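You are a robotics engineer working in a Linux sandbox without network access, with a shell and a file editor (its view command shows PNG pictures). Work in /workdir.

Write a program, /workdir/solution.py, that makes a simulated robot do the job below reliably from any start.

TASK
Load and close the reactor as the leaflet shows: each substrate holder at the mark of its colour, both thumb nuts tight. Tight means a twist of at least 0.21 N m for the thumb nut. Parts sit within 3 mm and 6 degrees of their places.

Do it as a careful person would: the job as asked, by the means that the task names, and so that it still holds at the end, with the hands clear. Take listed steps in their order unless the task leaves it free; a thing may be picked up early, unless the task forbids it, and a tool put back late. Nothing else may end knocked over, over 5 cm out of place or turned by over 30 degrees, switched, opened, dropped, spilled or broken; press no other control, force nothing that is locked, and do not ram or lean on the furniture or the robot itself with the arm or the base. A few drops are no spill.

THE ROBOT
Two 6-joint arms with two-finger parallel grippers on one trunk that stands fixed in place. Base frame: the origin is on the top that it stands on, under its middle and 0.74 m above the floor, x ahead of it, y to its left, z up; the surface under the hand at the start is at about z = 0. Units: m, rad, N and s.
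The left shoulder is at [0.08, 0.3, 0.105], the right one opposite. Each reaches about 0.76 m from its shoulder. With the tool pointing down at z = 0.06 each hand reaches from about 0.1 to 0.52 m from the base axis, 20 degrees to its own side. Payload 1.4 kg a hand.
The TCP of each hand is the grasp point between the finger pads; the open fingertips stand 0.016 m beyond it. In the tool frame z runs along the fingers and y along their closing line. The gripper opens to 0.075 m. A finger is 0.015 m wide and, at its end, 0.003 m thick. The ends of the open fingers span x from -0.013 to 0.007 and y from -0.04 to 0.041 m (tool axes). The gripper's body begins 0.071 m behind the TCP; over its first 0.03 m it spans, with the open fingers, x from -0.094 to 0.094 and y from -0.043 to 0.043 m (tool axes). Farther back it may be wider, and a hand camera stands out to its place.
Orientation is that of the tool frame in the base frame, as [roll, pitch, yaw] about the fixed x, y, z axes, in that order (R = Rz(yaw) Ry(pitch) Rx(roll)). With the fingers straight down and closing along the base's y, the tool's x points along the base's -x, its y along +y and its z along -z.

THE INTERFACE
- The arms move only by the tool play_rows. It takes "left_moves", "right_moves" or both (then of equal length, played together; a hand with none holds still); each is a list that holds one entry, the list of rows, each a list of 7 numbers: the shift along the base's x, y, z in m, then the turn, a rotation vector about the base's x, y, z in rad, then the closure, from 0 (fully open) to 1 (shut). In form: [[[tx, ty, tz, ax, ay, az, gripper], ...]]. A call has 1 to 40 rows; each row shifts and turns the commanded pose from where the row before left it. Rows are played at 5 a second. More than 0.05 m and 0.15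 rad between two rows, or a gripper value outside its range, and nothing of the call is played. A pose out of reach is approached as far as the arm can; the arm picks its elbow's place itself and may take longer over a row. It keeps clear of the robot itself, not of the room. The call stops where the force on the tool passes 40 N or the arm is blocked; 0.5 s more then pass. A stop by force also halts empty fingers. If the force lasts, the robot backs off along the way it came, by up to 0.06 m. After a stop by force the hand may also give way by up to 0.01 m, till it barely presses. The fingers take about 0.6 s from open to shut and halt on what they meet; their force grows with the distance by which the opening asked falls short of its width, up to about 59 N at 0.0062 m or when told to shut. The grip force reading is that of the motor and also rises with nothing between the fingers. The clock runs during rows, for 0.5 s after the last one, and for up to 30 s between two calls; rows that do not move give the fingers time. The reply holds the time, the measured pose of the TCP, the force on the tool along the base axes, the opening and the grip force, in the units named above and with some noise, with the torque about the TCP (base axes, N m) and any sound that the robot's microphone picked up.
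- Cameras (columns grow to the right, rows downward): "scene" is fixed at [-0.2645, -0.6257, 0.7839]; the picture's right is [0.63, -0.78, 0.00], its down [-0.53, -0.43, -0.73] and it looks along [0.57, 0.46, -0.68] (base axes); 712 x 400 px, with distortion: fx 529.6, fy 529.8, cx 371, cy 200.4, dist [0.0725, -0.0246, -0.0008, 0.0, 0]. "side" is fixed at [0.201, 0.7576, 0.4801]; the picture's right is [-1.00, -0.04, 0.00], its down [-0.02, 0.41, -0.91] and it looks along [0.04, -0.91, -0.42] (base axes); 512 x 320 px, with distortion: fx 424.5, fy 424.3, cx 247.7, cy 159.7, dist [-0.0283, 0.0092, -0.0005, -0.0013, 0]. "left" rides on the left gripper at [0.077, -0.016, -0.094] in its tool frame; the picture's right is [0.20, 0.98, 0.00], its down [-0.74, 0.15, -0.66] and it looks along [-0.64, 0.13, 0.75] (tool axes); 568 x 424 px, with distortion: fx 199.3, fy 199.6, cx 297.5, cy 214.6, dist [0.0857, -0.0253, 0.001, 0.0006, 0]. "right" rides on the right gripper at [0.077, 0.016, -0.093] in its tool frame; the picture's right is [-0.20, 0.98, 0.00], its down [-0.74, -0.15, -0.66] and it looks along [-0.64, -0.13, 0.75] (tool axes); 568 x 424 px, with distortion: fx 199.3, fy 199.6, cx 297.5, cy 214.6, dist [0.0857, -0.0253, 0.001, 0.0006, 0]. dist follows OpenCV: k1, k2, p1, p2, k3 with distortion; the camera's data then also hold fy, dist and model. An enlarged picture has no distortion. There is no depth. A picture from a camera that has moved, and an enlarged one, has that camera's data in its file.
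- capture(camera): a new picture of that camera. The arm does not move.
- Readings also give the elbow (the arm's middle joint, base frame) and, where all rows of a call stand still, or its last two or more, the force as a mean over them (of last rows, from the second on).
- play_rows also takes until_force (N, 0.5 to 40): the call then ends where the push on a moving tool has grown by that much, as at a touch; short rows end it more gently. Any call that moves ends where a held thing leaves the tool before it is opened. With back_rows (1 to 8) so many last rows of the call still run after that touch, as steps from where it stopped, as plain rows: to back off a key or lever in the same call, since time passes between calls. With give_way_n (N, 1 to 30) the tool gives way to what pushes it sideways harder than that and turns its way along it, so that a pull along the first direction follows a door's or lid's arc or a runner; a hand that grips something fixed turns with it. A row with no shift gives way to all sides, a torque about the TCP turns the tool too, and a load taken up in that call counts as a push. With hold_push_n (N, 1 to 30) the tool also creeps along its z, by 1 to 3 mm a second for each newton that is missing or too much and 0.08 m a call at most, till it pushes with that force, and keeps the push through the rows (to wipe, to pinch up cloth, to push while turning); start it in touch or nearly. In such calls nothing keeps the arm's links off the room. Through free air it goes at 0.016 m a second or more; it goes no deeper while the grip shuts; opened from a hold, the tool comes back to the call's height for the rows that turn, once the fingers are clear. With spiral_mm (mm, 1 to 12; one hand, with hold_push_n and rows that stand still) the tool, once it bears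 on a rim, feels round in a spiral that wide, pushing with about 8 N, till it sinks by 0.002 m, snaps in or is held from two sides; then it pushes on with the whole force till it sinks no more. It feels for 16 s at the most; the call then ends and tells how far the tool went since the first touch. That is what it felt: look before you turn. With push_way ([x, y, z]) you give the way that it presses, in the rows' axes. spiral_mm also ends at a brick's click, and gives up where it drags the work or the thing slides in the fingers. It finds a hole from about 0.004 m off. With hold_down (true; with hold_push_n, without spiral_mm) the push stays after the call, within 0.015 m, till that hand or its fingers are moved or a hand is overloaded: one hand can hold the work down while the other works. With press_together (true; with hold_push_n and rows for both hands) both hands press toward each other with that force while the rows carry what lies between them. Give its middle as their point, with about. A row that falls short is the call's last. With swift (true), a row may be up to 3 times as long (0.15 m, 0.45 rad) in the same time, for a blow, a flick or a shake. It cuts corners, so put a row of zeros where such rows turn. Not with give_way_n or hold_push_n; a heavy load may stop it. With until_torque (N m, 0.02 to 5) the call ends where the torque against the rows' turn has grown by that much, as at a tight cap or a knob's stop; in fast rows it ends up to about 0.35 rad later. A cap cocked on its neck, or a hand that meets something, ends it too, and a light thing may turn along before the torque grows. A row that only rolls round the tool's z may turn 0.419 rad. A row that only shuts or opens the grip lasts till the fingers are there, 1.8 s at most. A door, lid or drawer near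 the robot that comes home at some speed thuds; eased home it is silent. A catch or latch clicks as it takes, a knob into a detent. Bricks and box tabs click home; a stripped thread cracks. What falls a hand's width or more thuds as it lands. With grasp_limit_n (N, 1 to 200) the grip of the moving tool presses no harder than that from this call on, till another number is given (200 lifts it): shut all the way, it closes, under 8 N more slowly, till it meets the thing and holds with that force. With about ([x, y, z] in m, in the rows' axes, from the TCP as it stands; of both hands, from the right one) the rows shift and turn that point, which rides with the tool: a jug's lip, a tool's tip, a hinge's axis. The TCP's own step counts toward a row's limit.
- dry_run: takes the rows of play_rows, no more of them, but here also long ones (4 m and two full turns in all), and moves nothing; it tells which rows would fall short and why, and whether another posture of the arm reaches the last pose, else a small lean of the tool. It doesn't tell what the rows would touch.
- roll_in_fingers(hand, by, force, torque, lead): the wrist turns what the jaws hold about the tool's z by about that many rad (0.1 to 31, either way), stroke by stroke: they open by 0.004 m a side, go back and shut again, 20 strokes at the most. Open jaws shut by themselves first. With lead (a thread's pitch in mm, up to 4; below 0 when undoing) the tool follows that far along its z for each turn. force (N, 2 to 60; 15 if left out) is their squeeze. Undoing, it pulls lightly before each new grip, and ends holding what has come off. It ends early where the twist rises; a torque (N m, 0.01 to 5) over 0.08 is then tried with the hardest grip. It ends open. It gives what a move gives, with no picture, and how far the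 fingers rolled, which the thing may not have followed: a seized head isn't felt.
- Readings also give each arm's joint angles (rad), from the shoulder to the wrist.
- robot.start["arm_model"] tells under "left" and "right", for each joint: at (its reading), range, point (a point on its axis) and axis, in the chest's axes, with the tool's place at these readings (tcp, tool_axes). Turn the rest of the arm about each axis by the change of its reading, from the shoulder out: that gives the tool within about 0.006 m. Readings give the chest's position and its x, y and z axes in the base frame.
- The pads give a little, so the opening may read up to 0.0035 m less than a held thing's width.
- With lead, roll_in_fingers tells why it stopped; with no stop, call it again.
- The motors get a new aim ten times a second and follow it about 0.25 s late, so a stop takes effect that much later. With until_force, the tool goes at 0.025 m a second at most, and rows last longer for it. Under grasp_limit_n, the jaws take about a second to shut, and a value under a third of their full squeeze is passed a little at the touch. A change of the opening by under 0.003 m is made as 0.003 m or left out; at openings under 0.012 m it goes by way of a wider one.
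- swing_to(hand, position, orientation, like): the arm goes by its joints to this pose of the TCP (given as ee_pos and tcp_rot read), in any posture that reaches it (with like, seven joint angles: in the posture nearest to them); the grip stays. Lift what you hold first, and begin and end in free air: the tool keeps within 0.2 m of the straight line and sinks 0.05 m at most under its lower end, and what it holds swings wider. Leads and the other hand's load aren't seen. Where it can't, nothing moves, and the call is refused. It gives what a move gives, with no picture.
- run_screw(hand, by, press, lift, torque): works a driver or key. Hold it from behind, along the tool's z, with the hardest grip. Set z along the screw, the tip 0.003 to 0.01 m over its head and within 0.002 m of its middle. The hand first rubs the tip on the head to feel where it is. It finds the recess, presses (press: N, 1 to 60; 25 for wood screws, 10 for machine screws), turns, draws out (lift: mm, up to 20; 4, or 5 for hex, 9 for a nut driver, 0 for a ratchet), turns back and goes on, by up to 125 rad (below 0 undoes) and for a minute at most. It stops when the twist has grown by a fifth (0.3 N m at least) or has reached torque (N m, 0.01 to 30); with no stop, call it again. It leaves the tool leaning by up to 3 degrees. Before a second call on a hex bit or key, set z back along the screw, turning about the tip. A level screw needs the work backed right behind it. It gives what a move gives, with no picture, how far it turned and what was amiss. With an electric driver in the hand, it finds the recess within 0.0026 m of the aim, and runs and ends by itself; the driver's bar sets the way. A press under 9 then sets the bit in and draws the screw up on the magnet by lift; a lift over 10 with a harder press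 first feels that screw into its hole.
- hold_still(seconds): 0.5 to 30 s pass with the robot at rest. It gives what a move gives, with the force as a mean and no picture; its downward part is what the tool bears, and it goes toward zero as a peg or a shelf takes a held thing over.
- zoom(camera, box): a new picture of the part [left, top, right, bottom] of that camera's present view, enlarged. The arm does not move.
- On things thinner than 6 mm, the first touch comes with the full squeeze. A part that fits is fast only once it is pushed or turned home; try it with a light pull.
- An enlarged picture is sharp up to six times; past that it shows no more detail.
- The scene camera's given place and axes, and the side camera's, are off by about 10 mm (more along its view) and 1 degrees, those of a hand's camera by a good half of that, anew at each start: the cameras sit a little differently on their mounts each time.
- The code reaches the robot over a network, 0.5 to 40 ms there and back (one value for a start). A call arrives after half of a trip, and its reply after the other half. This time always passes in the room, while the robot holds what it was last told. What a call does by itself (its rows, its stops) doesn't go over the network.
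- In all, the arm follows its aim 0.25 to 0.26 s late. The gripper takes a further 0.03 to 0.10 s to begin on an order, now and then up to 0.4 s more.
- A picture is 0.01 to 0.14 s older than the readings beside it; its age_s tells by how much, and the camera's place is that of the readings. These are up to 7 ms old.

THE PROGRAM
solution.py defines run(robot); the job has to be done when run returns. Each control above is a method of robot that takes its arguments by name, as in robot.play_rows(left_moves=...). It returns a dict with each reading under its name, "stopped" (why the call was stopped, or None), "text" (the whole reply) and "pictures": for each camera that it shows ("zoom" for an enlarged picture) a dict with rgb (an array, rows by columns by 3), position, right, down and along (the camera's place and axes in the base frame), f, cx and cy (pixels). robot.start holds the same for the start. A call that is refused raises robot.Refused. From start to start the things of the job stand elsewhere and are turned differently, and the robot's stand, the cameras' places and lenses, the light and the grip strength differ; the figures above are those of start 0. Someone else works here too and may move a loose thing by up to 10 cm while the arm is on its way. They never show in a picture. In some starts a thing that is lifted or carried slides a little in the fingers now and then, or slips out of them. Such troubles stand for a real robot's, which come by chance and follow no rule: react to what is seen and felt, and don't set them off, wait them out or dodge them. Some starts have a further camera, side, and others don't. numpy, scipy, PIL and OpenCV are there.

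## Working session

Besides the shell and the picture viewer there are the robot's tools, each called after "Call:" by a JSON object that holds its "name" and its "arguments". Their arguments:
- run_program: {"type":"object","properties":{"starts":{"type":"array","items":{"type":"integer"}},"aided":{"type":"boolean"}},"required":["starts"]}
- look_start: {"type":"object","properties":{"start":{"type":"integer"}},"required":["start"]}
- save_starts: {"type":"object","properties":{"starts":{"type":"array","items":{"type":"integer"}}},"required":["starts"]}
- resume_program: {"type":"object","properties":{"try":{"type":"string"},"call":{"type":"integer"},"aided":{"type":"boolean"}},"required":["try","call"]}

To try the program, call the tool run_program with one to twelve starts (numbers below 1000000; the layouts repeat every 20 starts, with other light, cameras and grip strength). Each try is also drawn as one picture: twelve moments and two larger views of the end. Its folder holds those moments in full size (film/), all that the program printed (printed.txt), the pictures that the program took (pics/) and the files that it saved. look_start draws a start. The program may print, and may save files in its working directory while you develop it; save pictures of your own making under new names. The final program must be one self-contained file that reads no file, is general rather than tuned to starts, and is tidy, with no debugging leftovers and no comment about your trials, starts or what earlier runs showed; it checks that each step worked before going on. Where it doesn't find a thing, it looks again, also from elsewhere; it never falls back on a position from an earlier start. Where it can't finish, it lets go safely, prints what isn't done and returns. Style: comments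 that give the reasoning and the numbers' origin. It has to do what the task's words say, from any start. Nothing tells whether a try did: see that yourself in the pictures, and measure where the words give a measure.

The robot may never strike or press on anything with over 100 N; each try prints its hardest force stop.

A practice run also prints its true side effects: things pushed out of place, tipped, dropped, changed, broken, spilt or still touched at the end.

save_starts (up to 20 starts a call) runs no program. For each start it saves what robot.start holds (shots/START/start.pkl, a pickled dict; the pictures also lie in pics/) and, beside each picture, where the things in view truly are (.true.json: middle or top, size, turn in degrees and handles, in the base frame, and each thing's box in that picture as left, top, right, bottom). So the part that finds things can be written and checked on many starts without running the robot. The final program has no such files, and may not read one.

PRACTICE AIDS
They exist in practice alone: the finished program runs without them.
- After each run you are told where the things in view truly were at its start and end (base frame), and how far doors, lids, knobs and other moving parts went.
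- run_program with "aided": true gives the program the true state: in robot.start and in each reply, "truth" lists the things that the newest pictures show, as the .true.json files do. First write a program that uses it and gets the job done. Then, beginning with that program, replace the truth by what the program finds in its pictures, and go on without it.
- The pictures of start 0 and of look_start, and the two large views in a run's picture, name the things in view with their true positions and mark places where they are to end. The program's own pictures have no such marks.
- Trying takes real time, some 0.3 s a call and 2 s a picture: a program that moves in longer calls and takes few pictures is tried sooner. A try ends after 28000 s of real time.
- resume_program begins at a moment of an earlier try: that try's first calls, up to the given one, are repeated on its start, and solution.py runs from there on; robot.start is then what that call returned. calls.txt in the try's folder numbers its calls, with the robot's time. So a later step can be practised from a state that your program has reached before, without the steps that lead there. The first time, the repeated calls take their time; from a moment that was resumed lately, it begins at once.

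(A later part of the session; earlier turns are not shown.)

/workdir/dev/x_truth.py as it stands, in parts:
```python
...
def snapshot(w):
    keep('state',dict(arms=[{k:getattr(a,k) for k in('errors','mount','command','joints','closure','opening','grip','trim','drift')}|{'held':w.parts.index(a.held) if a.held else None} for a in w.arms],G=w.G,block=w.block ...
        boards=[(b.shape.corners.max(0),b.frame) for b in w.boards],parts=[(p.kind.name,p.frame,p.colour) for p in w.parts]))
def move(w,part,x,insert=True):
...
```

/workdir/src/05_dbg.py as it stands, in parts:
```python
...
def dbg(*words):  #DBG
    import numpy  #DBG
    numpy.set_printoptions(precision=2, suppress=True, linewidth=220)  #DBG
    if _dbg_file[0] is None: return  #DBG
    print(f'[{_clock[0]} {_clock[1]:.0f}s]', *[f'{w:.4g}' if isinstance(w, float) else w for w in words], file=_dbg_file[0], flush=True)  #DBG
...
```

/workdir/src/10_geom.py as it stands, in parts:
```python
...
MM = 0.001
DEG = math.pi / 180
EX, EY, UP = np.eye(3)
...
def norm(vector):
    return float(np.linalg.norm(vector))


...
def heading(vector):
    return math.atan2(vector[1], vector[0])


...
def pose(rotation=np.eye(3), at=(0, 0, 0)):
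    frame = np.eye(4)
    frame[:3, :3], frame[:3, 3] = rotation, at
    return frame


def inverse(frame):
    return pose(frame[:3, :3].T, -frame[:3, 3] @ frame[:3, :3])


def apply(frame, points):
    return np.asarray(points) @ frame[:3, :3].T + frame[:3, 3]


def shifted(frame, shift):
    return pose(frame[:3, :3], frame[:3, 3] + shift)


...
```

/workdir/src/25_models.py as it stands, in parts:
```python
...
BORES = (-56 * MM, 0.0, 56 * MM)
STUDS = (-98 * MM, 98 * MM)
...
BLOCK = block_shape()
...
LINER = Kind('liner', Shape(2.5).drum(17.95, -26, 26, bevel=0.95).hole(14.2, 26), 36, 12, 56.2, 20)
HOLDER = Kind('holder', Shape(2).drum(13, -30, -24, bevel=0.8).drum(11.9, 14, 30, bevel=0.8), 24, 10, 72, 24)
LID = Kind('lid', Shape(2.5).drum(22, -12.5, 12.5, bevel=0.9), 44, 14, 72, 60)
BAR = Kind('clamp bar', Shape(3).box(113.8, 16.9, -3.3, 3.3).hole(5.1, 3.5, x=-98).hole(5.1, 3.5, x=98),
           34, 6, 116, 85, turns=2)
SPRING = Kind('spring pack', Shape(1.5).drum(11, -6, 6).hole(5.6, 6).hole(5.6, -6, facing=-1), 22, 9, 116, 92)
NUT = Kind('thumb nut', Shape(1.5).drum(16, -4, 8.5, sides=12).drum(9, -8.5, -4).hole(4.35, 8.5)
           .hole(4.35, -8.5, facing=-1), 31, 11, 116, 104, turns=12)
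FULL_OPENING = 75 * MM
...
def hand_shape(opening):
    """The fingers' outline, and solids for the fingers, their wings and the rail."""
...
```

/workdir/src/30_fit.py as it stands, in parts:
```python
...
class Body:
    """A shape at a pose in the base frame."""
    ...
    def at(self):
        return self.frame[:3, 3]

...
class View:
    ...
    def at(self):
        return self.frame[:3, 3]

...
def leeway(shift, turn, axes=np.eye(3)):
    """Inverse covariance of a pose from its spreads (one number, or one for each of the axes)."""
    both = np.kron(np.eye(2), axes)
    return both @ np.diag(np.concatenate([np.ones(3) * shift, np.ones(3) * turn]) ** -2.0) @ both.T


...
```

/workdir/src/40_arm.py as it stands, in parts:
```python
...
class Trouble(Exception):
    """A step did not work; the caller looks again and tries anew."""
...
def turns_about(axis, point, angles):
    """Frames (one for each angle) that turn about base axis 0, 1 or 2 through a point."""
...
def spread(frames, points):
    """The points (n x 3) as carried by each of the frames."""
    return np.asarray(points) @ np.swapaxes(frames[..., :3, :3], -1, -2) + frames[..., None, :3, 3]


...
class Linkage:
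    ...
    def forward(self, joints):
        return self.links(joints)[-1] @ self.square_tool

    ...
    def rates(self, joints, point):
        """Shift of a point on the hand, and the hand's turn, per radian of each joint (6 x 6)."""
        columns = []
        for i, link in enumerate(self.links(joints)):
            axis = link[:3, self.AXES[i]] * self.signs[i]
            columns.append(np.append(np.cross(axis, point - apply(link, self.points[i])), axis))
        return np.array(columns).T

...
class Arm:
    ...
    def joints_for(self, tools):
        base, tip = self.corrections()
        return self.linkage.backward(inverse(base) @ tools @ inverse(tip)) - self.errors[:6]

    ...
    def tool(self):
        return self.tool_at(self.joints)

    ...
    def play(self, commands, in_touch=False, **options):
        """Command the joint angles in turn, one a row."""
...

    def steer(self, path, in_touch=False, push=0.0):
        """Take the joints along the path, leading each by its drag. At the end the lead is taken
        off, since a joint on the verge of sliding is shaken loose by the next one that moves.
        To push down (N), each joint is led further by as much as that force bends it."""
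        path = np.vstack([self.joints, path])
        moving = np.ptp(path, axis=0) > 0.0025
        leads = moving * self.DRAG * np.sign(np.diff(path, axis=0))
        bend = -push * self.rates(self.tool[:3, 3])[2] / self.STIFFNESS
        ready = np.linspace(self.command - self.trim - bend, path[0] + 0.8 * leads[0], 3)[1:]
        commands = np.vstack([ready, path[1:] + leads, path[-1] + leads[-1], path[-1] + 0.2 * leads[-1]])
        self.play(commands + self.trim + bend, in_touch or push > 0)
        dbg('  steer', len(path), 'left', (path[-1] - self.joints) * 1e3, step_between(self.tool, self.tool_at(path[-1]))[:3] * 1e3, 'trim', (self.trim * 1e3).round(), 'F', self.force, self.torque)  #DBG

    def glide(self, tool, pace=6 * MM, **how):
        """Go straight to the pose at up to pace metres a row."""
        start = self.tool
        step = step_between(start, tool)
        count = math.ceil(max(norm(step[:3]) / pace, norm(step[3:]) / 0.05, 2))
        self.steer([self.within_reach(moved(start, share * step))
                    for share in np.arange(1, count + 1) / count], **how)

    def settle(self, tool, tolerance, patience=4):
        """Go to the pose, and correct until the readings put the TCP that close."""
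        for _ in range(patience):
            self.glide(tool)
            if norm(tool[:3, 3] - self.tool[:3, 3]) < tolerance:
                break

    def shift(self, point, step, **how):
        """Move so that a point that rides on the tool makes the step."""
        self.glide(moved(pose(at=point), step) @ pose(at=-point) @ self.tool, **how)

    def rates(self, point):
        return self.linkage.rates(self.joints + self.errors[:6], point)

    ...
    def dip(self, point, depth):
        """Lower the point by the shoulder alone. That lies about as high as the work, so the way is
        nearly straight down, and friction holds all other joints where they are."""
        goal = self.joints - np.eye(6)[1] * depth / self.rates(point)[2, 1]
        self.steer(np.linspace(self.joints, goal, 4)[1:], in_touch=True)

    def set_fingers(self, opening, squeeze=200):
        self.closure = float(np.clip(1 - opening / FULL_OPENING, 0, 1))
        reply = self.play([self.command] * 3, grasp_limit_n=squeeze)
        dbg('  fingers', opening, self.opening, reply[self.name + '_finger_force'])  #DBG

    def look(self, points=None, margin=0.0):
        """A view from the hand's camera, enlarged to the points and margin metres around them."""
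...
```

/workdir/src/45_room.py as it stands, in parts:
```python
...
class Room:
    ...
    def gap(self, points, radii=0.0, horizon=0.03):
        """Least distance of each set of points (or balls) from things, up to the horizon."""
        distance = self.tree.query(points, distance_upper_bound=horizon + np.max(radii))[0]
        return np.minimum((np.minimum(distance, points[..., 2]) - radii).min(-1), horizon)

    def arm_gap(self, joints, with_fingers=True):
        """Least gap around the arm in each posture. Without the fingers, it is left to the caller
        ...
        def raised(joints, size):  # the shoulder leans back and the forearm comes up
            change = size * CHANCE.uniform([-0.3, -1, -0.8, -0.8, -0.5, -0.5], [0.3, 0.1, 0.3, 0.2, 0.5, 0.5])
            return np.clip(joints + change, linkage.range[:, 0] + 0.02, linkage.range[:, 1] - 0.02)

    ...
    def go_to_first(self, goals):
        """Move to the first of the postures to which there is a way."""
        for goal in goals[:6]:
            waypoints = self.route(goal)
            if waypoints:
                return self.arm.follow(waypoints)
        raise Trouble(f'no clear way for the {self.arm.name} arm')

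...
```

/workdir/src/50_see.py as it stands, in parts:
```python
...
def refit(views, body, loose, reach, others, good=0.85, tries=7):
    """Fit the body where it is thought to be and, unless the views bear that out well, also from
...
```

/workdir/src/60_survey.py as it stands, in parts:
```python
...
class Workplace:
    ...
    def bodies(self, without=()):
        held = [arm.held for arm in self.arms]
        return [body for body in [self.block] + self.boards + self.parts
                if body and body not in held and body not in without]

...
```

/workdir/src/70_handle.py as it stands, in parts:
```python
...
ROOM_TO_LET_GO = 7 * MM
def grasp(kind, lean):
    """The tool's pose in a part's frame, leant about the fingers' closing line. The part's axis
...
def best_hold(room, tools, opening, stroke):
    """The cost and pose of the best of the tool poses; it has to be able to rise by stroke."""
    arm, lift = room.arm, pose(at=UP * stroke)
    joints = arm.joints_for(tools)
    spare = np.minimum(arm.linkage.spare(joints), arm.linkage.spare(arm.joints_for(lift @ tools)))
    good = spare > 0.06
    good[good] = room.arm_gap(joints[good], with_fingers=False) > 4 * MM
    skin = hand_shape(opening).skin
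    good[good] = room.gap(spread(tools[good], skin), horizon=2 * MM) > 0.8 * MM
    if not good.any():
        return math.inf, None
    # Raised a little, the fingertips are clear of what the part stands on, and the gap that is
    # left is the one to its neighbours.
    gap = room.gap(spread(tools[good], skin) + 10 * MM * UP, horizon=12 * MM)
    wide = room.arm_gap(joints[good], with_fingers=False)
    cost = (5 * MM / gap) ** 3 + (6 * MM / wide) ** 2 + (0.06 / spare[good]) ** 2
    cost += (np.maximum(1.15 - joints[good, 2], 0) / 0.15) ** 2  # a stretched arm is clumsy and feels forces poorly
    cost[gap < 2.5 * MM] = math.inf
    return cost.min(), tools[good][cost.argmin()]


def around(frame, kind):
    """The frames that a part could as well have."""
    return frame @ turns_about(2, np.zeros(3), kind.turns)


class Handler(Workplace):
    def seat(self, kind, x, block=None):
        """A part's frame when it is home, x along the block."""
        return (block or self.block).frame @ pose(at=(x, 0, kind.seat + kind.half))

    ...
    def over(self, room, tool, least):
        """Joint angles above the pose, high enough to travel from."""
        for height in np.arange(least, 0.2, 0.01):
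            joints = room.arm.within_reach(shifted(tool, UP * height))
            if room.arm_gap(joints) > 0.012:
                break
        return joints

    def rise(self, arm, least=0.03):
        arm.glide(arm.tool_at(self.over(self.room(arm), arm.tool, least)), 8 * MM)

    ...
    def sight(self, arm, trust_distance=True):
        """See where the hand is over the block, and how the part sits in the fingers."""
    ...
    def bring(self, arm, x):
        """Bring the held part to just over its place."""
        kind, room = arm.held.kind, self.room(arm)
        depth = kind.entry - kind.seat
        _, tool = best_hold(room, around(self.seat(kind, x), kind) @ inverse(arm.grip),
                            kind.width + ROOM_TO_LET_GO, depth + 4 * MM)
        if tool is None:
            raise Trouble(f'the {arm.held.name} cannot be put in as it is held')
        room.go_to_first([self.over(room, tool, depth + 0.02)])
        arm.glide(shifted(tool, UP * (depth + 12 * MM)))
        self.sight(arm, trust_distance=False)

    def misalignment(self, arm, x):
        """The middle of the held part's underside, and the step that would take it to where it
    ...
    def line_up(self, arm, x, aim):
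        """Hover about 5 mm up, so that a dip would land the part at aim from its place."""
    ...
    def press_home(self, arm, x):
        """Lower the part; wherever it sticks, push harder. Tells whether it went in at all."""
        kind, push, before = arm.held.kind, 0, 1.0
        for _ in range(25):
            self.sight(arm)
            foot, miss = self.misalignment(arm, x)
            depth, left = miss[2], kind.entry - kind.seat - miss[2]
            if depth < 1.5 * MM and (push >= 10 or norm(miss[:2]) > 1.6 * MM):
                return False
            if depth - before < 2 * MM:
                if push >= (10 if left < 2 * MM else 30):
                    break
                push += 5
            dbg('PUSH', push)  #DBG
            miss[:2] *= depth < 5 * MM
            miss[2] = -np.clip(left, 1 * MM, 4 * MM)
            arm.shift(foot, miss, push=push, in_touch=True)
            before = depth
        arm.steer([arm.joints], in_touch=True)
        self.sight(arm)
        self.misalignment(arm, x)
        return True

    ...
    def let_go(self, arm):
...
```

```bash
cd /workdir && cat dev/x_a.py dev/x_b.py dev/resume.py dev/v.sh build.sh lay.py mont.py; cat dev/dv.py; ls runs; cat runs/019_start0/dbg.txt | cut -c1-260 | head -70
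```

```text
def nut(w):
    NUT.seat=0.110
    p=[p for p in w.parts if p.kind is NUT][0];a=w.arms[1]
    x=min(STUDS,key=lambda x:abs(norm((w.seat(NUT,x)[:3,3]-a.linkage.points[0])[:2])-0.32))
    a=move(w,p,x,False);w.bring(a,x);snapshot(w)
    for k in range(3):
        w.line_up(a,x,np.array([0,2*MM,0,0,0,0])*(k==0));foot,miss=w.misalignment(a,x);dbg('DIP');a.dip(foot,7*MM-miss[2]);w.sight(a);foot,miss=w.misalignment(a,x);scene(w,foot);scene(w,foot,'side')
        if k<2: a.dip(foot,-6*MM-miss[2])
    snapshot(w)
    for k in range(2):
        a.shift(foot,np.array([0,0,0,0,0,-0.6]),push=3);w.sight(a);w.misalignment(a,x)
    for k in range(3):
        raw(a,'roll_in_fingers',hand=a.name,by=6.28,lead=1.25);tz(w,a,p);scene(w,foot)
def main(w):
    if w.block.at[1]<-0.18: return nut(w)
    of=lambda k:[p for p in w.parts if p.kind is k]
    for p,x in zip(of(LINER),BORES): tz(w,move(w,p,x),p)
    for c,x in zip(w.colours,BORES): p=[p for p in w.parts if p.colour==c][0];HOLDER.seat=min(tz(w,move(w,p,x),p),0.03)
    LID.entry=HOLDER.seat+0.06
    snapshot(w)
def main(w):
    a=w.arms[1];p=a.held;x=min(STUDS,key=lambda x:norm(w.seat(NUT,x)[:3,3]-p.at));dbg(a.joints)
    def turn(ang,step=0.13,push=0,**o):
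        foot=apply(w.block.frame,(x,0,0.12));n=math.ceil(abs(ang)/step)
        path=[a.within_reach(pose(at=foot)@pose(rot(UP*t))@pose(at=-foot)@a.tool) for t in np.linspace(0,ang,n+1)[1:]]
        a.steer(path,push=push,in_touch=True);dbg('TURN',ang,a.joints)
    turn(-0.2,push=3);w.sight(a);w.misalignment(a,x);tz(w,a,p)
    for k in range(4):
        a.steer([a.joints],in_touch=True);a.set_fingers(0.048);tz(w,a,p)
        turn(3.14);tz(w,a,p);a.set_fingers(0,20)
        turn(-3.14,push=3*(k<2));w.sight(a);w.misalignment(a,x);tz(w,a,p)
    snapshot(w)
    for k in range(2):
        raw(a,'roll_in_fingers',hand=a.name,by=12.56,lead=1.25);tz(w,a,p);scene(w,p.at)
import sys;sys.path.insert(0,'/workdir/dev')
from dv import *
import base64,zlib,re
d=sys.argv[1];S=[(n,x) for name,n,x in kept(d) if name=='state'];print('states at',[n for n,x in S])
n,x=S[int(sys.argv[2])];s=int(d.rstrip('/').split('start')[-1])
st=loadlog(d)[0][3]
if 'arm_model' not in st or 'left' not in st['pictures']:
    st=pickle.loads(zlib.decompress(base64.b64decode(re.search(r"STATE=b'(.*)'",open(d+'/solution.py').read())[1])))[0]
open('/workdir/dev/x_state.py','w').write('STATE='+repr(base64.b64encode(zlib.compress(pickle.dumps((st,x)))))+'\n');print('call',n)
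#!/bin/bash
# v.sh RUN from to : compact log
awk -v a=$2 -v b=$3 '{if (match($0,/^\[[0-9]+/)) n=substr($0,2,RLENGTH-1)+0; if (n>=a && n<=b) print}' runs/$1/dbg.txt | sed -E 's/trim \[[^]]*\]//; s/steer [0-9]+ left \[[^]]*\]/steer/; s/ +/ /g; s/([0-9]\.[0-9])[0-9]([] ])/\1\2/g' | cut -c1-${4:-200}
#!/bin/bash
# ./build.sh final | ./build.sh [extra files appended after src]
cd /workdir
if [ "$1" = final ]; then cat src/*.py | grep -v '#DBG$' > solution.py; else cat src/*.py "$@" > solution.py; fi
python -m py_compile solution.py && wc -l solution.py
import json,glob
def things(s):
    th={}
    for c in ['scene','side','left','right']:
        try: d=json.load(open(f'/workdir/shots/{s}/pics/000_{c}.true.json'))
        except: continue
        for t in d['things']:
            k=(t['name'],tuple(t.get('centre',t.get('top',()))))
            th.setdefault(k,t)
    return [t for k,t in sorted(th.items())]
import sys
from PIL import Image
def mont(files,out,cols=2,scale=1.0):
    ims=[Image.open(f).convert('RGB') if isinstance(f,str) else Image.fromarray(f) for f in files]
    w=int(max(i.width for i in ims)*scale);h=int(max(i.height for i in ims)*scale)
    rows=(len(ims)+cols-1)//cols
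    W=Image.new('RGB',(w*cols,h*rows))
    for k,i in enumerate(ims):
        if scale!=1: i=i.resize((int(i.width*scale),int(i.height*scale)),Image.LANCZOS)
        W.paste(i,(w*(k%cols),h*(k//cols)))
    W.save(out)
if __name__=='__main__':
    mont(sys.argv[3:],'/workdir/pics/m.png',int(sys.argv[1]),float(sys.argv[2]))
import sys,glob,pickle,time
sys.path.insert(0,'/workdir/dev');sys.path.insert(0,'/workdir')
for _f in sorted(glob.glob('/workdir/src/*.py')): exec(compile(open(_f).read(),_f,'exec'))
from log import loadlog,withrgb
from mont import mont
from lay import things
np.set_printoptions(precision=2,suppress=True,linewidth=200)
def camframe(p):
    U,_,V=np.linalg.svd(np.array([p['right'],p['down'],p['along']]).T);return pose(U@V,p['position'])
def draw(view,bodies,others=(),up=1):
    im=cv2.resize(view.rgb,None,fx=up,fy=up,interpolation=cv2.INTER_CUBIC)
    for b in bodies:
        P,_,w=b.edges_in(view,list(bodies)+list(others))
        for u,ww in zip(view.project(apply(b.frame,P)),w):
            u=(u+.5)*up-.5
            cv2.circle(im,(int(round(u[0]*16)),int(round(u[1]*16))),12,(255,0,0) if ww==1 else (255,255,0),-1,cv2.LINE_AA,4)
    return im
def show(ims,cols=3,scale=1): mont(ims,'/workdir/pics/m.png',cols,scale)
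def zooms(d):
    L=loadlog(d);last=L[0][3];out=[]
    for n,name,kw,r,t in L:
        if 'left_ee_pos' in r: last=r
        if name=='zoom': out.append((kw['camera'],r['pictures']['zoom'],last,n))
    return L,out
def shape_ba(mk,p,groups,reach=0.001,iters=4,prior=2.0):
    """groups: list of (views, body, others); each group has a free pose. Returns params."""
    p=np.array(p,float);p0=p.copy()
    for it in range(iters):
        S=mk(p);D=[]
        for k in range(len(p)):
            for e in(1e-4,-1e-4):
                q=p.copy();q[k]+=e;E=mk(q).edges
                if len(E)==len(S.edges): D.append((E[:,:3]-S.edges[:,:3])/e);break
        D=np.array(D);key={tuple(e[:6]):i for i,e in enumerate(S.edges)}
        H=np.diag(np.ones(len(p))/np.array(prior)**2);g=H@(p0-p);rs=[]
        for views,b,oth in groups:
            b.shape=S;fit(views,[b],{b:leeway(.01,.1)},[reach*1.5,reach],oth)
            Hs=np.zeros((len(p)+6,)*2);gs=np.zeros(len(p)+6);Hs[-6:,-6:]=leeway(.01,.1)
            for v in views:
                P,T,w=b.edges_in(v,oth)
                if len(P)<6: continue
                idx=[key[tuple(np.r_[a,c])] for a,c in zip(P,T)]
                W=apply(b.frame,P);u,n,rate=v.edge_normals(W,T@b.frame[:3,:3].T)
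                wd=max(1.5,reach*v.pixels_per_metre(b.at));o,d=v.nearest_edges(u,n,wd)
                Jm=np.c_[np.einsum('kni,ni->nk',D[:,idx],rate@b.frame[:3,:3]),rate,np.cross(W-b.at,rate)]
                tr=w*d/(1+(o/wd/.5)**2)**2;Hs+=Jm.T@(Jm*tr[:,None]);gs+=Jm.T@(o*tr);rs+=list(np.abs(o[d>.3]))
            n=len(p);X=Hs[:n,n:]@np.linalg.inv(Hs[n:,n:]);H+=Hs[:n,:n]-X@Hs[n:,:n];g+=gs[:n]-X@gs[n:]
        p=p+np.linalg.solve(H,g)
    print(p,'+-',np.sqrt(np.diag(np.linalg.inv(H))),'med px',np.median(rs));return p
def ba2(mk,p,prior,groups,reaches,lee=leeway(.01,.015)):
    """groups: [frame,[(view,arg)...]] ; frame is refined in place (group[0])"""
    p=np.array(p,float);p0=p.copy();F0=[g[0] for g in groups];n=len(p);prior=np.ones(n)*prior
    for it,reach in enumerate(reaches):
        N=n+6*len(groups);H=np.zeros((N,N));g=np.zeros(N);H[:n,:n]=np.diag(prior**-2.)*(1e6 if it<2 else 1);g[:n]=H[:n,:n]@(p0-p);cache={};rs=[]
        for gi,G in enumerate(groups):
            sl=slice(n+6*gi,n+6*gi+6);le=G[2] if len(G)>2 else lee;H[sl,sl]=le;g[sl]=le@step_between(G[0],F0[gi])
            for v,arg in G[1]:
                if arg not in cache:
                    S=mk(p,arg);D=[]
                    for k in range(n):
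                        for e in(1e-4,-1e-4):
                            q=p.copy();q[k]+=e;E=mk(q,arg).edges
                            if len(E)==len(S.edges): D.append((E[:,:3]-S.edges[:,:3])/e);break
                        else: D.append(S.edges[:,:3]*0)
                    cache[arg]=S,np.array(D),{tuple(e[:6]):i for i,e in enumerate(S.edges)}
                S,D,key=cache[arg];b=Body(S,G[0]);P,T,w=b.edges_in(v)
                if len(P)<6: continue
                idx=[key[tuple(np.r_[a,c])] for a,c in zip(P,T)]
                W=apply(b.frame,P);u,nn,rate=v.edge_normals(W,T@b.frame[:3,:3].T)
                wd=max(1.5,reach*v.pixels_per_metre(b.at));o,d=v.nearest_edges(u,nn,wd)
                Jm=np.zeros((len(P),N));Jm[:,:n]=np.einsum('kni,ni->nk',D[:,idx],rate@b.frame[:3,:3]);Jm[:,sl]=np.c_[rate,np.cross(W-b.at,rate)]
                tr=w*d/(1+(o/wd/.7)**2)**2/max(1.5,wd/3)**2;H+=Jm.T@(Jm*tr[:,None]);g+=Jm.T@(o*tr);rs+=list(np.abs(o[d>.3]))
        x=np.linalg.solve(H,g);p=p+x[:n]
        for gi,G in enumerate(groups): G[0]=moved(G[0],x[n+6*gi:n+6*gi+6])
    print(p,'\n+-',np.sqrt(np.diag(np.linalg.inv(H))[:n]),'med px',np.median(rs),[step_between(a,G[0])*1e3 for a,G in zip(F0,groups)][:4]);return p
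class Fake: pass
def replay(d):
    """per call: commanded joints of each row"""
    L=loadlog(d);rb=Fake();rb.start=L[0][3];arms={h:Arm(rb,h) for h in('left','right')};cmd={h:a.read_tool for h,a in arms.items()};out={}
    for n,name,kw,r,t in L:
        for h,a in arms.items():
            if name=='play_rows' and h+'_moves' in kw:
                Q=[]
                for row in kw[h+'_moves'][0]: cmd[h]=moved(cmd[h],np.array(row[:6]));Q.append(a.linkage.backward(cmd[h]))
                out[n]=(a,np.array(Q),r)
    return L,arms,out
def kept(d):
    out=[]
    with open(d+'/kept.pkl','rb') as f:
        while True:
            try: out.append(pickle.load(f))
            except EOFError: return out
def views_of(d):
    """{call number: View} with the frames that the program gave them"""
    L=loadlog(d);out={}
    for name,n,x in kept(d):
        if name=='view':
            v=View(withrgb(L[n][3]['pictures']['zoom']),x[1]);v.hand=Body(hand_shape(max(x[3],0)),x[2]);v.name=x[0];out[n]=v
    return out
def one_view(d,n,L=None,K=None):
    L=L or loadlog(d)
    for name,m,x in K or kept(d):
        if name=='view' and m==n:
            v=View(withrgb(L[n][3]['pictures']['zoom']),x[1]);v.hand=Body(hand_shape(max(x[3],0)),x[2]);v.name=x[0];return v
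def overviews(d):
    L=loadlog(d);K=kept(d);return [one_view(d,n,L,K) for name,n,x in K if name=='overview']
002_start0
003_start0
004_start14
004_start3
004_start8
005_start15
006_start0
006_start7
007_start12
008_start12
008_start4
009_start12
010_start12
011_start12
012_start12
013_start12
014_start0
014_start12
014_start4
015_start0
015_start12
015_start6
016_start12
017_start0
017_start12
017_start6
018_start0
019_start0
[0 175s] REPLY start None ['4.70 times; it has an f, cx and cy of its own']
[0 175s] [0.17 0.25 1.5  1.4  1.53 1.76]
[1 177s]   steer 3 left [-0.39  0.53 -3.13  1.79 -4.21 -0.02] [0.21 0.6  0.85] trim [ 2. -9.  0. -4. -7.  1.] F [ 1.9 -0.9  2.4] [-0.04  0.11  0.02]
[1 177s] TURN -0.2 [0.18 0.21 1.56 1.37 1.54 1.97]
[3 177s] sight 0.9255 [-1.12  0.07 14.32] [53. -5.] block 0.9418 [ 1.62 -0.42  0.01  3.47 -3.33  2.45]
[3 177s]  miss [ 0.04  0.16  0.04 -1.86  5.23  0.  ] [([0.389, -0.195, 0.123], 0)]
[4 177s] TRUTH thumb nut [{'name': 'thumb nut', 'centre': [0.389, -0.195, 0.123], 'size': [0.032, 0.032, 0.017], 'yaw': 54.0, 'tilt': 0, 'foot_top_z': [0.115, 0.132]}] believed [ 397.71 -199.16  124.46]
[5 179s]   steer 2 left [ 0.  0.  2.  0.  2. -2.] [-0.47 -0.38 -0.65] trim [ 2. -9.  0. -4. -7.  1.] F [ 0.2 -0.6 -1.6] [ 0.02  0.08 -0.03]
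[6 180s]   fingers 0.048 0.0479 0
[7 180s] TRUTH thumb nut [{'name': 'thumb nut', 'centre': [0.389, -0.195, 0.123], 'size': [0.032, 0.032, 0.017], 'yaw': 54.0, 'tilt': 0, 'foot_top_z': [0.115, 0.132]}] believed [ 397.71 -199.16  123.  ]
[8 186s]   steer 26 left [-1.87  9.71 -2.02  4.42  6.41 -2.8 ] [ 0.5  -1.74 -2.31] trim [ 2. -9.  0. -4. -7.  1.] F [-0.8  0.8 -0.9] [-0.01  0.   -0.01]
[8 186s] TURN 3.14 [ 0.44  0.43  1.25  1.5   1.64 -0.9 ]
[9 186s] TRUTH thumb nut [{'name': 'thumb nut', 'centre': [0.389, -0.195, 0.123], 'size': [0.032, 0.032, 0.017], 'yaw': 54.0, 'tilt': 0, 'foot_top_z': [0.115, 0.132]}] believed [ 397.71 -199.16  123.  ]
[10 189s]   fingers 0 0.0293 17.1
[11 195s]   steer 26 left [ 3.23 -2.97 -4.2  -1.15  0.34  4.11] [0.93 1.16 2.1 ] trim [ 2. -9.  0. -4. -7.  1.] F [ 1.9 -0.5  3. ] [-0.07  0.09  0.03]
[11 195s] TURN -3.14 [0.18 0.22 1.54 1.4  1.55 1.97]
[13 195s] sight 0.9712 [ 1.63  0.01 16.28] [32. -7.] block 0.9347 [ 1.29 -1.7   0.01 -0.99 -3.46  3.85]
[13 195s]  miss [  0.24   0.24   0.91 -10.16  -3.75   0.  ] [([0.389, -0.195, 0.123], 0)]
[14 195s] TRUTH thumb nut [{'name': 'thumb nut', 'centre': [0.389, -0.195, 0.123], 'size': [0.032, 0.032, 0.017], 'yaw': -125.0, 'tilt': 0, 'foot_top_z': [0.114, 0.131]}] believed [ 397.58 -199.31  123.59]
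[15 197s]   steer 2 left [ 0.  2.  0.  0. -2.  0.] [ 0.02  0.33 -0.55] trim [ 2. -9.  0. -4. -7.  1.] F [ 1.7 -0.1 -0.2] [-0.02 -0.01 -0.01]
[16 198s]   fingers 0.048 0.0483 0.1
[17 198s] TRUTH thumb nut [{'name': 'thumb nut', 'centre': [0.389, -0.195, 0.123], 'size': [0.032, 0.032, 0.017], 'yaw': -125.0, 'tilt': 0, 'foot_top_z': [0.114, 0.131]}] believed [ 397.58 -199.31  123.  ]
[18 205s]   steer 26 left [ 0.83  9.18  0.25  5.76  5.78 -0.14] [-0.67 -1.07 -2.68] trim [ 2. -9.  0. -4. -7.  1.] F [1.3 1.2 0.1] [-0.04  0.02 -0.08]
[18 205s] TURN 3.14 [ 0.44  0.42  1.25  1.48  1.62 -0.9 ]
[19 205s] TRUTH thumb nut [{'name': 'thumb nut', 'centre': [0.389, -0.195, 0.123], 'size': [0.032, 0.032, 0.017], 'yaw': -125.0, 'tilt': 0, 'foot_top_z': [0.114, 0.131]}] believed [ 397.58 -199.31  123.  ]
[20 207s]   fingers 0 0.0291 17.1
[21 214s]   steer 26 left [  2.98   4.65 -11.12   5.74  -1.8    0.88] [0.92 1.49 1.45] trim [ 2. -9.  0. -4. -7.  1.] F [-2.  -2.7  0.5] [ 0.06 -0.01  0.04]
[21 214s] TURN -3.14 [0.17 0.23 1.52 1.42 1.56 1.98]
[23 214s] sight 0.2996 [ 1.16 -1.05 15.82] [-64.  -9.] block 0.9318 [ 1.57 -1.94 -0.39 -1.02 -2.62  1.73]
[23 214s]  miss [  2.07   3.81  -0.77 -85.51  11.63  -0.  ] [([0.389, -0.195, 0.122], 0)]
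[24 214s] TRUTH thumb nut [{'name': 'thumb nut', 'centre': [0.389, -0.195, 0.122], 'size': [0.032, 0.032, 0.017], 'yaw': 55.0, 'tilt': 0, 'foot_top_z': [0.113, 0.13]}] believed [ 395.62 -203.51  125.24]
[25 215s]   steer 2 left [ 2.  2. -2.  0. -2.  0.] [ 0.26  1.07 -0.03] trim [ 2. -9.  0. -4. -7.  1.] F [ 2.  -0.9  0.2] [0.   0.07 0.01]
[26 216s]   fingers 0.048 0.0481 0.1
[27 216s] TRUTH thumb nut [{'name': 'thumb nut', 'centre': [0.389, -0.195, 0.122], 'size': [0.032, 0.032, 0.017], 'yaw': 55.0, 'tilt': 0, 'foot_top_z': [0.113, 0.13]}] believed [ 395.62 -203.51  122.  ]
[28 223s]   steer 26 left [-0.7   9.54 -6.69  8.22  4.14 -1.59] [ 0.21 -0.99 -1.29] trim [ 2. -9.  0. -4. -7.  1.] F [1.7 1.2 1.2] [ 0.01  0.03 -0.01]
[28 223s] TURN 3.14 [ 0.45  0.42  1.26  1.47  1.61 -0.89]
[29 223s] TRUTH thumb nut [{'name': 'thumb nut', 'centre': [0.389, -0.195, 0.122], 'size': [0.032, 0.032, 0.017], 'yaw': 55.0, 'tilt': 0, 'foot_top_z': [0.113, 0.13]}] believed [ 395.62 -203.51  122.  ]
[30 225s]   fingers 0 0.0291 17.2
[31 232s]   steer 26 left [ -0.68   4.15  -3.35   1.   -14.65   1.13] [0.39 2.27 0.16] trim [ 2. -9.  0. -4. -7.  1.] F [-0.1 -1.8  0.2] [-0.05 -0.05 -0.01]
[31 232s] TURN -3.14 [0.17 0.23 1.51 1.44 1.58 1.97]
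[33 232s] sight 0.2237 [ 2.1  -0.96 16.46] [-32.  -9.] block 0.8885 [ 1.25 -1.82 -0.23 -1.45 -1.78  1.78]
[33 232s]  miss [  2.82   8.2   -1.32 -30.14  -1.76   0.  ] []
[34 232s] TRUTH thumb nut [] believed [ 394.98 -207.44  125.81]
[35 233s]   steer 2 left [ 2.  2. -2.  0. -2.  0.] [ 0.27  1.07 -0.04] trim [ 2. -9.  0. -4. -7.  1.] F [ 2.2 -0.2  0.6] [-0.02  0.05  0.03]
[36 235s]   fingers 0.048 0.0481 0.1
[37 235s] TRUTH thumb nut [] believed [ 394.98 -207.44  125.81]
[38 241s]   steer 26 left [-0.34  3.2  -1.88  5.95 10.46 -5.2 ] [ 0.14 -2.15 -0.14] trim [ 2. -9.  0. -4. -7.  1.] F [3.7 2.  2.6] [-0.01  0.02 -0.03]
[38 241s] TURN 3.14 [ 0.45  0.42  1.25  1.46  1.59 -0.88]
[39 241s] TRUTH thumb nut [] believed [ 394.98 -207.44  125.81]
[40 245s]   fingers 0 0 31.3
[41 251s]   steer 26 left [-0.21  3.75  4.12 60.14 -2.31 -7.52] [-15.47  -1.94  -3.29] trim [ 2. -9.  0. -4. -7.  1.] F [ 2.3 -0.6 -0.5] [ 0.03 -0.07  0.01]
[41 251s] TURN -3.14 [0.17 0.23 1.5  1.39 1.62 1.98]
[43 251s] sight 0.2255 [ 2.43 -0.91 16.69] [-76.  -8.] block 0.8281 [ 3.92 -0.09 -0.88  0.41 -8.82  2.89]
[43 251s]  miss [-13.92  12.14  -3.78 -47.83  73.58   0.  ] []
[44 251s] TRUTH thumb nut [] believed [ 411.09 -211.52  128.25]
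[45 254s] REPLY roll_in_fingers the jaws are shut, and hold nothing ['fingers rolled: 0.0', 'strokes: 0', 'stopped: the jaws are shut, and hold nothing']
[45 254s] RAW roll_in_fingers {'hand': 'right', 'by': 12.56, 'lead': 1.25} moved [-0.03  0.17  0.04  0.99  0.15  0.04] F [ 2.  -0.6 -1.2] [ 0.05 -0.01  0.  ] q [0.17 0.23 1.5  1.39 1.62 1.98] open 0
[46 254s] TRUTH thumb nut [] believed [ 411.09 -211.52  128.25]
[47 254s] SCENE scene
[48 256s] REPLY roll_in_fingers the jaws are shut, and hold nothing ['fingers rolled: 0.0', 'strokes: 0', 'stopped: the jaws are shut, and hold nothing']
[48 256s] RAW roll_in_fingers {'hand': 'right', 'by': 12.56, 'lead': 1.25} moved [0. 0. 0. 0. 0. 0.] F [ 3.1 -0.7 -1. ] [ 0.03 -0.03  0.04] q [0.17 0.23 1.5  1.39 1.62 1.98] open 0
[49 256s] TRUTH thumb nut [] believed [ 411.09 -211.52  128.25]
[50 256s] SCENE scene
```

View /workdir/start0/pics/000_scene.png

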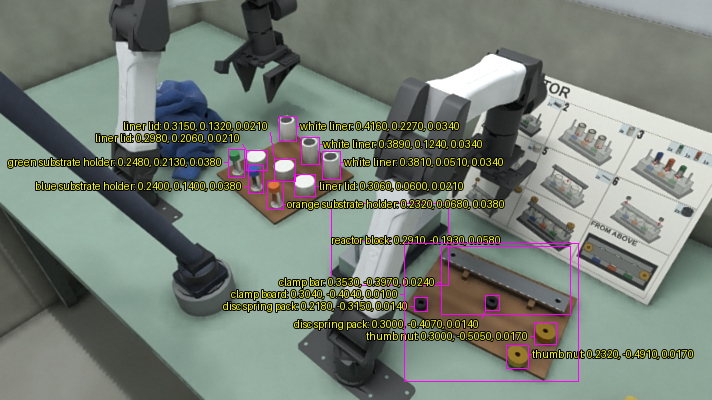

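```bash
cd /workdir && ls pics runs/002_start0/pics runs/003_start0/pics | head -80; cat runs/017_start6/dbg.txt | tail -45 | cut -c1-220
```

```text
pics:
lay.png
m.png
m0.png
m1.png

runs/002_start0/pics:
000_left.json
000_left.png
000_right.json
000_right.png
000_scene.json
000_scene.png
000_side.json
000_side.png
002_zoom.json
002_zoom.png
003_zoom.json
003_zoom.png
004_zoom.json
004_zoom.png
005_zoom.json
005_zoom.png
006_zoom.json
006_zoom.png
007_zoom.json
007_zoom.png
008_zoom.json
008_zoom.png
009_zoom.json
009_zoom.png
010_zoom.json
010_zoom.png
011_zoom.json
011_zoom.png
012_zoom.json
012_zoom.png
013_zoom.json
013_zoom.png
014_right.json
014_right.png

runs/003_start0/pics:
000_left.json
000_left.png
000_right.json
000_right.png
000_scene.json
000_scene.png
000_side.json
000_side.png
201_left.json
201_left.png
202_zoom.json
202_zoom.png
204_left.json
204_left.png
205_zoom.json
205_zoom.png
207_left.json
207_left.png
208_zoom.json
208_zoom.png
210_left.json
210_left.png
211_zoom.json
211_zoom.png
213_left.json
213_left.png
214_zoom.json
214_zoom.png
[258 352s]  miss [  1.43  -1.8   34.18 -26.4  -25.94   0.  ] []
[258 352s] PUSH 5
[259 354s]   steer 3 left [  3.43 -26.76   5.31   5.06  10.91   4.42] [-0.59  1.9  11.51] trim [ -1.   5. -13.   7.   3.   1.] F [ 1.5 -3.8  3.4] [ 0.04 -0.01 -0.04]
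[261 354s] sight 1 [-5.26  0.24 36.33] [211.  -3.] block 0.8182 [ 3.33  0.47 -0.05 11.36 -9.19  0.73]
[261 354s]  miss [ -0.58  -1.07  48.98 -11.17  13.49   0.  ] [([0.289, -0.148, 0.054], 1)]
[261 354s] PUSH 5
[262 356s]   steer 3 left [-2.83 -3.1  -1.6   2.84 -8.95 -3.39] [-0.17  0.22  1.19] trim [ -1.   5. -13.   7.   3.   1.] F [-0.2  3.4  4.1] [ 0.03 -0.02  0.03]
[264 356s] sight 1 [-5.29  0.26 36.3 ] [211.  -3.] block 0.8023 [  2.75   0.01   1.72  10.92 -13.    -1.11]
[264 356s]  miss [-0.45 -0.61 49.24 -3.59 10.94  0.  ] [([0.289, -0.148, 0.054], 1)]
[264 356s] PUSH 10
[265 358s]   steer 3 left [-3.56 -1.64  3.92 -7.27 -5.07 -2.54] [ 1.08 -0.43 -0.41] trim [ -1.   5. -13.   7.   3.   1.] F [-2.5  3.5  7.8] [ 0.03 -0.1   0.05]
[267 358s] sight 1 [-5.28  0.27 36.3 ] [211.  -3.] block 0.8154 [  3.63  -0.91   2.22   9.18 -17.63   0.6 ]
[267 358s]  miss [-0.46 -0.55 49.13 -4.    8.28  0.  ] []
[268 359s]   steer 2 left [ -2.   1.   4.   1. -13.  -2.] [-1.31  0.71 -2.59] trim [ -1.   5. -13.   7.   3.   1.] F [-0.7  0.4  0.7] [ 0.04  0.05 -0.01]
[270 359s] sight 1 [-5.22  0.28 36.35] [209.  -3.] block 0.8329 [ 1.41 -0.2  -0.02  9.95 -6.05 -0.65]
[270 359s]  miss [-0.83 -0.33 49.11 -2.11 12.98  0.  ] [([0.289, -0.149, 0.054], 1)]
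[271 361s]   fingers 0.031 0.0308 0
[272 363s]   steer 6 left [-2.91  3.55 -6.17  0.44 -2.11 -0.92] [ 1.28 -0.49 -0.05] trim [ -1.   7. -18.   7.   3.   1.] F [-2.7  6.7 -3.1] [-0.04  0.02 -0.04]
[273 363s] TRUTH blue holder [] believed [ 278.35 -144.11   52.88]
[273 363s] plan left orange holder 0.7615 (9.999999999999975, array([ 0.58, -0.33,  2.33,  1.04,  1.39,  1.54]))
[273 363s] plan right orange holder inf None
[275 371s] pick orange holder (0.9752380952380951, 126) [-1.4   2.63 -0.98 30.09 -2.82  0.66]
[276 374s]   steer 5 left [  3.89 -10.74   3.8   -1.09   4.96   0.27] [-0.69  0.55  0.47] trim [-1. -1. -4.  1.  3.  1.] F [ 2.2 -0.1  1.3] [ 0.02  0.04 -0.01]
[277 374s] pick orange holder (0.9668508287292817, 131) [-0.76 -0.57 -0.34  3.54 -0.33  0.03]
[278 375s]   steer 4 left [-0.56 -0.99 -0.54 -0.38 -3.12 -4.12] [-0.11 -0.4   0.5 ] trim [-2. -1. -5.  1.  0. -2.] F [ 1.1 -0.4 -0.8] [0.03 0.02 0.  ]
[279 377s]   fingers 0 0.0219 53
[279 377s] gripped 0.0219 [-3.02 -0.72 35.62] [ 173.73    2.96 -984.79]
[280 379s]   steer 5 left [ -0.23   6.44 -10.95   7.7    0.02   1.76] [ 0.88 -0.56  1.7 ] trim [ -2.   4. -12.   6.   0.  -2.] F [ 0.9  0.4 -1. ] [-0.03 -0.02 -0.06]
[280 379s] Traceback (most recent call last):
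  File "solution.py", line 1375, in run
    main(w)
    ~~~~^^^
  File "solution.py", line 1409, in main
    for c,x in zip(w.colours,BORES): p=[p for p in w.parts if p.colour==c][0];HOLDER.seat=min(tz(w,move(w,p,x),p),0.03)
                                                                                                   ~~~~^^^^^^^
  File "solution.py", line 1354, in move
    if insert: w.insert(a,x)
               ~~~~~~~~^^^^^
  File "solution.py", line 1294, in insert
    self.bring(arm, x)
    ~~~~~~~~~~^^^^^^^^
  File "solution.py", line 1234, in bring
    raise Trouble(f'the {arm.held.name} cannot be put in as it is held')
<run_path>.Trouble: the orange holder cannot be put in as it is held
```

```bash
cd /workdir && python mont.py 4 0.55 runs/002_start0/pics/0{02,03,04,05,06,07,08,09,10,11,12,13}_zoom.png && echo ok
```

```text
ok
```

View /workdir/pics/m.png

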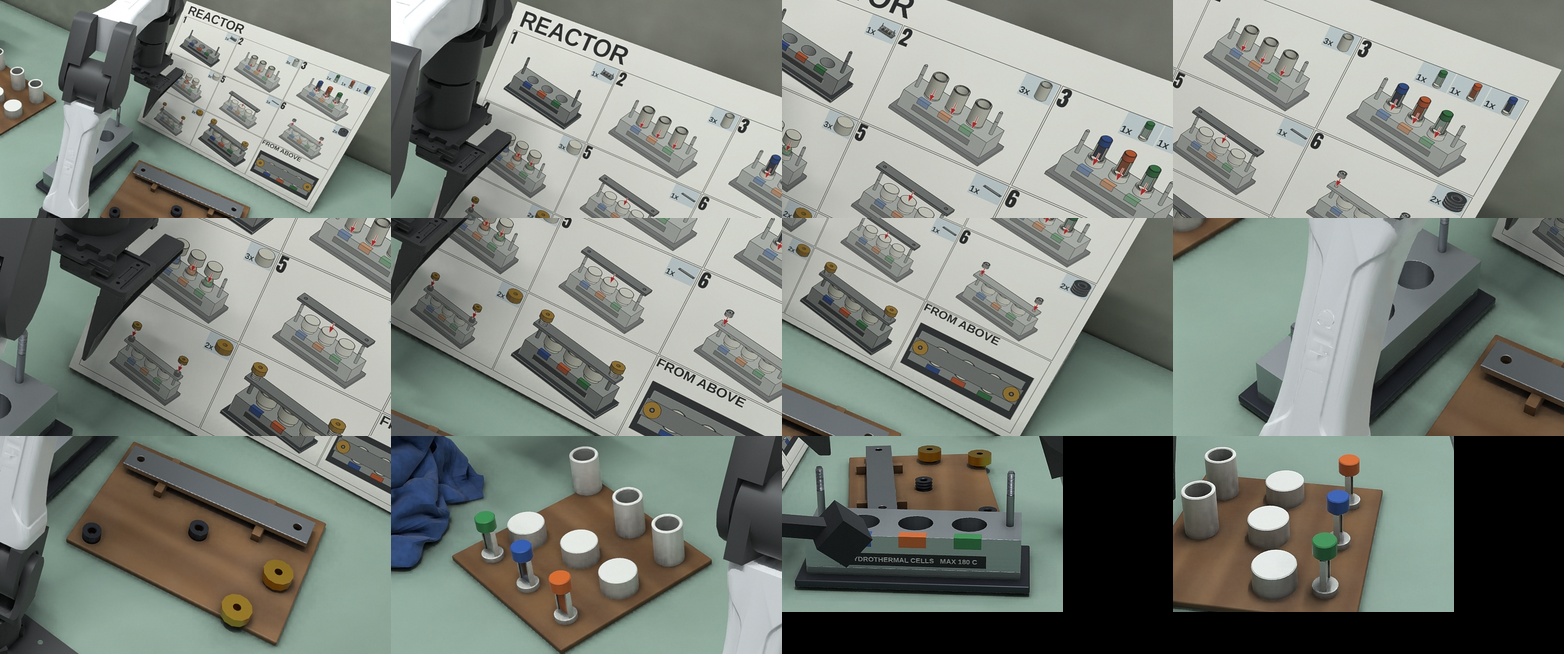

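```bash
cd /workdir && python - <<'E'
import re
p='src/70_handle.py';s=open(p).read()
s=s.replace("""        _, tool = best_hold(room, around(self.seat(kind, x), kind) @ inverse(arm.grip),
                            kind.width + ROOM_TO_LET_GO, depth + 4 * MM)
        if tool is None:
            raise Trouble(f'the {arm.held.name} cannot be put in as it is held')
        room.go_to_first([self.over(room, tool, depth + 0.02)])
        arm.glide(shifted(tool, UP * (depth + 12 * MM)))
""","""        _, tool = best_hold(room, around(shifted(self.seat(kind, x), 4 * MM * UP), kind) @ inverse(arm.grip),
                            kind.width + ROOM_TO_LET_GO, depth)
        if tool is None:
            raise Trouble(f'the {arm.held.name} cannot be put in as it is held')
        room.go_to_first([self.over(room, tool, depth + 0.02)])
        arm.glide(shifted(tool, UP * (depth + 10 * MM)))
""")
s=s.replace("""        kind, push, before = arm.held.kind, 0, 1.0
""","""        kind, push, aimed = arm.held.kind, 0, 7 * MM
""")
s=s.replace("""            if depth - before < 2 * MM:
                if push >= (10 if left < 2 * MM else 30):""","""            if depth < aimed - 2.5 * MM or left < 2.5 * MM:
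                if push >= (10 if left < 2 * MM else 30):""")
s=s.replace("""            miss[2] = -np.clip(left, 1 * MM, 4 * MM)
            arm.shift(foot, miss, push=push, in_touch=True)
            before = depth
""","""            miss[2] = -np.clip(left, 1 * MM, 4 * MM if push else 10 * MM)
            arm.shift(foot, miss, push=push, in_touch=True)
            aimed = depth - miss[2]
""")
s=s.replace("""    spare = np.minimum(arm.linkage.spare(joints), arm.linkage.spare(arm.joints_for(lift @ tools)))
""","""    raised = arm.joints_for(lift @ tools)
    spare = np.minimum(arm.linkage.spare(joints), arm.linkage.spare(raised))
""")
s=s.replace("np.maximum(1.15 - joints[good, 2], 0)","np.maximum(1.15 - raised[good, 2], 0)")
open(p,'w').write(s)
p='src/40_arm.py';s=open(p).read()
s=s.replace("def steer(self, path, in_touch=False, push=0.0):","def steer(self, path, in_touch=False, push=0.0, **options):")
s=s.replace("self.play(commands + self.trim + bend, in_touch or push > 0)","self.play(commands + self.trim + bend, in_touch or push > 0, **options)")
s=s.replace("""        bend = -push * self.rates(self.tool[:3, 3])[2] / self.STIFFNESS
        ready = np.linspace(self.command - self.trim - bend, path[0] + 0.8 * leads[0], 3)[1:]
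        commands = np.vstack([ready, path[1:] + leads, path[-1] + leads[-1], path[-1] + 0.2 * leads[-1]])
        self.play(commands + self.trim + bend,""","""        bent = path - np.array([push * self.linkage.rates(joints, self.linkage.forward(joints)[:3, 3])[2]
                                for joints in path]) / self.STIFFNESS
        ready = np.linspace(self.command - self.trim, bent[0] + 0.8 * leads[0], 3)[1:]
        commands = np.vstack([ready, bent[1:] + leads, bent[-1] + leads[-1], bent[-1] + 0.2 * leads[-1]])
        self.play(commands + self.trim,""")
open(p,'w').write(s)
E
sed -i "s/24, 10, 72, 24)/24, 9, 72, 24)/" src/25_models.py
cat > dev/x_a.py <<'E'
def arc(w,a,nut,leans=range(-20,46,5)):
    room=w.room(a,[nut]);best=(-9,None,None);ang=-np.arange(144)*5*DEG
    for lean in leans:
        tools=pose(at=nut.at)@turns_about(2,np.zeros(3),ang)@grasp(NUT,lean*DEG)
        q=a.joints_for(tools);good=(a.linkage.spare(q)>0.07)&(q[:,2]>0.95)
        good[good]=room.arm_gap(q[good],with_fingers=False)>8*MM
        good[good]=room.gap(spread(tools[good],hand_shape(0.046).skin))>4*MM
        run=0
        for i in range(1,144):
            run=run+1 if good[i] and good[i-1] and np.abs(q[i]-q[i-1]).max()<0.2 else 0
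            sc=run*5-abs(lean-10)*0.5
            if run and sc>best[0]: best=(sc,tools[i-run:i+1],lean)
    dbg('ARC',best[0],best[2]);return best[1]
def bearing(w,a,nut):
    block=Body(BLOCK,w.block.frame);wide=a.look(block.corners,0.01);close=a.look(np.vstack([nut.corners,nut.corners-0.02*UP]),0.012)
    others=[close.hand]+w.bodies([w.block])
    seen=refit([wide,close],block,leeway(4*MM,0.015),5*MM,others,good=0.8)
    c=w.block.frame@inverse(block.frame);a.drift=c@a.drift
    T=[t for t in w.robot.truth if 'centre' in t and norm((t['centre']-nut.at)[:2])<0.025 and 'nut' in t['name']]
    dbg('BEAR',seen,apply(inverse(a.tool),nut.at)*1e3,[(t['centre'],t['yaw'],t['tilt']) for t in T],heading(a.tool[:3,1])/DEG)
    return T[0]['centre'][2] if T else nut.at[2]
def screw(w,a,nut,x):
    nut.frame=w.block.frame@pose(at=(x,0,0.123));tools=arc(w,a,nut);z0=nut.at[2]
    a.closure=1-0.046/FULL_OPENING;room=w.room(a);room.go_to_first([w.over(room,tools[0],0.03)]);bearing(w,a,nut);a.settle(tools[0],1.5*MM)
    def path(T,dz):
        q=a.joints_for(np.array([shifted(t,UP*d) for t,d in zip(T,dz)]));n=math.ceil((len(T)-1)*5*DEG/0.125)
        return np.array([np.interp(np.linspace(0,len(T)-1,n+1)[1:],np.arange(len(T)),j) for j in q.T]).T
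    for k in range(22):
        z=bearing(w,a,nut);nut.frame=shifted(nut.frame,UP*(z-nut.at[2]));snapshot(w)
        a.set_fingers(0,15)
        try: a.steer(path(tools,z-z0-np.arange(len(tools))*5/360*1.25*MM),in_touch=True,push=3*(k<2),until_torque=0.15)
        except Halted: break
        z=bearing(w,a,nut);a.set_fingers(0.046)
        a.steer(path(tools[::-1],np.full(len(tools),z-z0)))
    bearing(w,a,nut);snapshot(w)
    for k in range(8):
        a.shift(nut.at,np.array([0,0,0,0,0,-0.08]),in_touch=True);bearing(w,a,nut)
        if a.torque[2]>0.45: break
    a.set_fingers(0.046);w.rise(a);snapshot(w)
def tz(w,a,p):
    w.robot.capture(camera='scene');T=w.robot.truth or []
    a.look(p.corners,0.03);T=T+w.robot.truth
    T=[t for t in T if 'centre' in t and norm((apply(w.G,t['centre'])-p.at)[:2])<0.012 and p.kind.name.split()[-1] in t['name'].split()[-1]];dbg('TRUTH',p.name,T[:1],'believed',p.at*1e3)
    if T: p.frame=shifted(p.frame,UP*(T[0]['centre'][2]-p.at[2]))
    return p.at[2]-p.kind.half
def main(w):
    of=lambda k:[p for p in w.parts if p.kind is k]
    for c,x in list(zip(w.colours,BORES))[1:]: p=[p for p in w.parts if p.colour==c][0];tz(w,move(w,p,x),p)
    for p,x in zip(of(LID),BORES): LID.seat=min(tz(w,move(w,p,x),p),0.069)
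    BAR.seat=LID.seat+0.025;p=of(BAR)[0];SPRING.seat=tz(w,move(w,p,0),p)+0.007;dbg('SEATS',LID.seat,BAR.seat,SPRING.seat)
    for p,x in zip(of(SPRING),STUDS): tz(w,move(w,p,x),p)
    NUT.seat=0.112
    for p,x in zip(of(NUT),STUDS):
        a=move(w,p,x,False);w.bring(a,x);w.line_up(a,x,np.zeros(6));foot,miss=w.misalignment(a,x);dbg('DIP');a.dip(foot,7*MM-miss[2]);w.sight(a);w.misalignment(a,x)
        a.steer([a.joints],in_touch=True);w.let_go(a);snapshot(w);screw(w,a,p,x)
E
python dev/resume.py runs/017_start6 -1; ./build.sh dev/x_state.py dev/x_truth.py dev/x_a.py
```

```text
states at [81, 142, 185, 227, 272]
call 272
1449 solution.py
```

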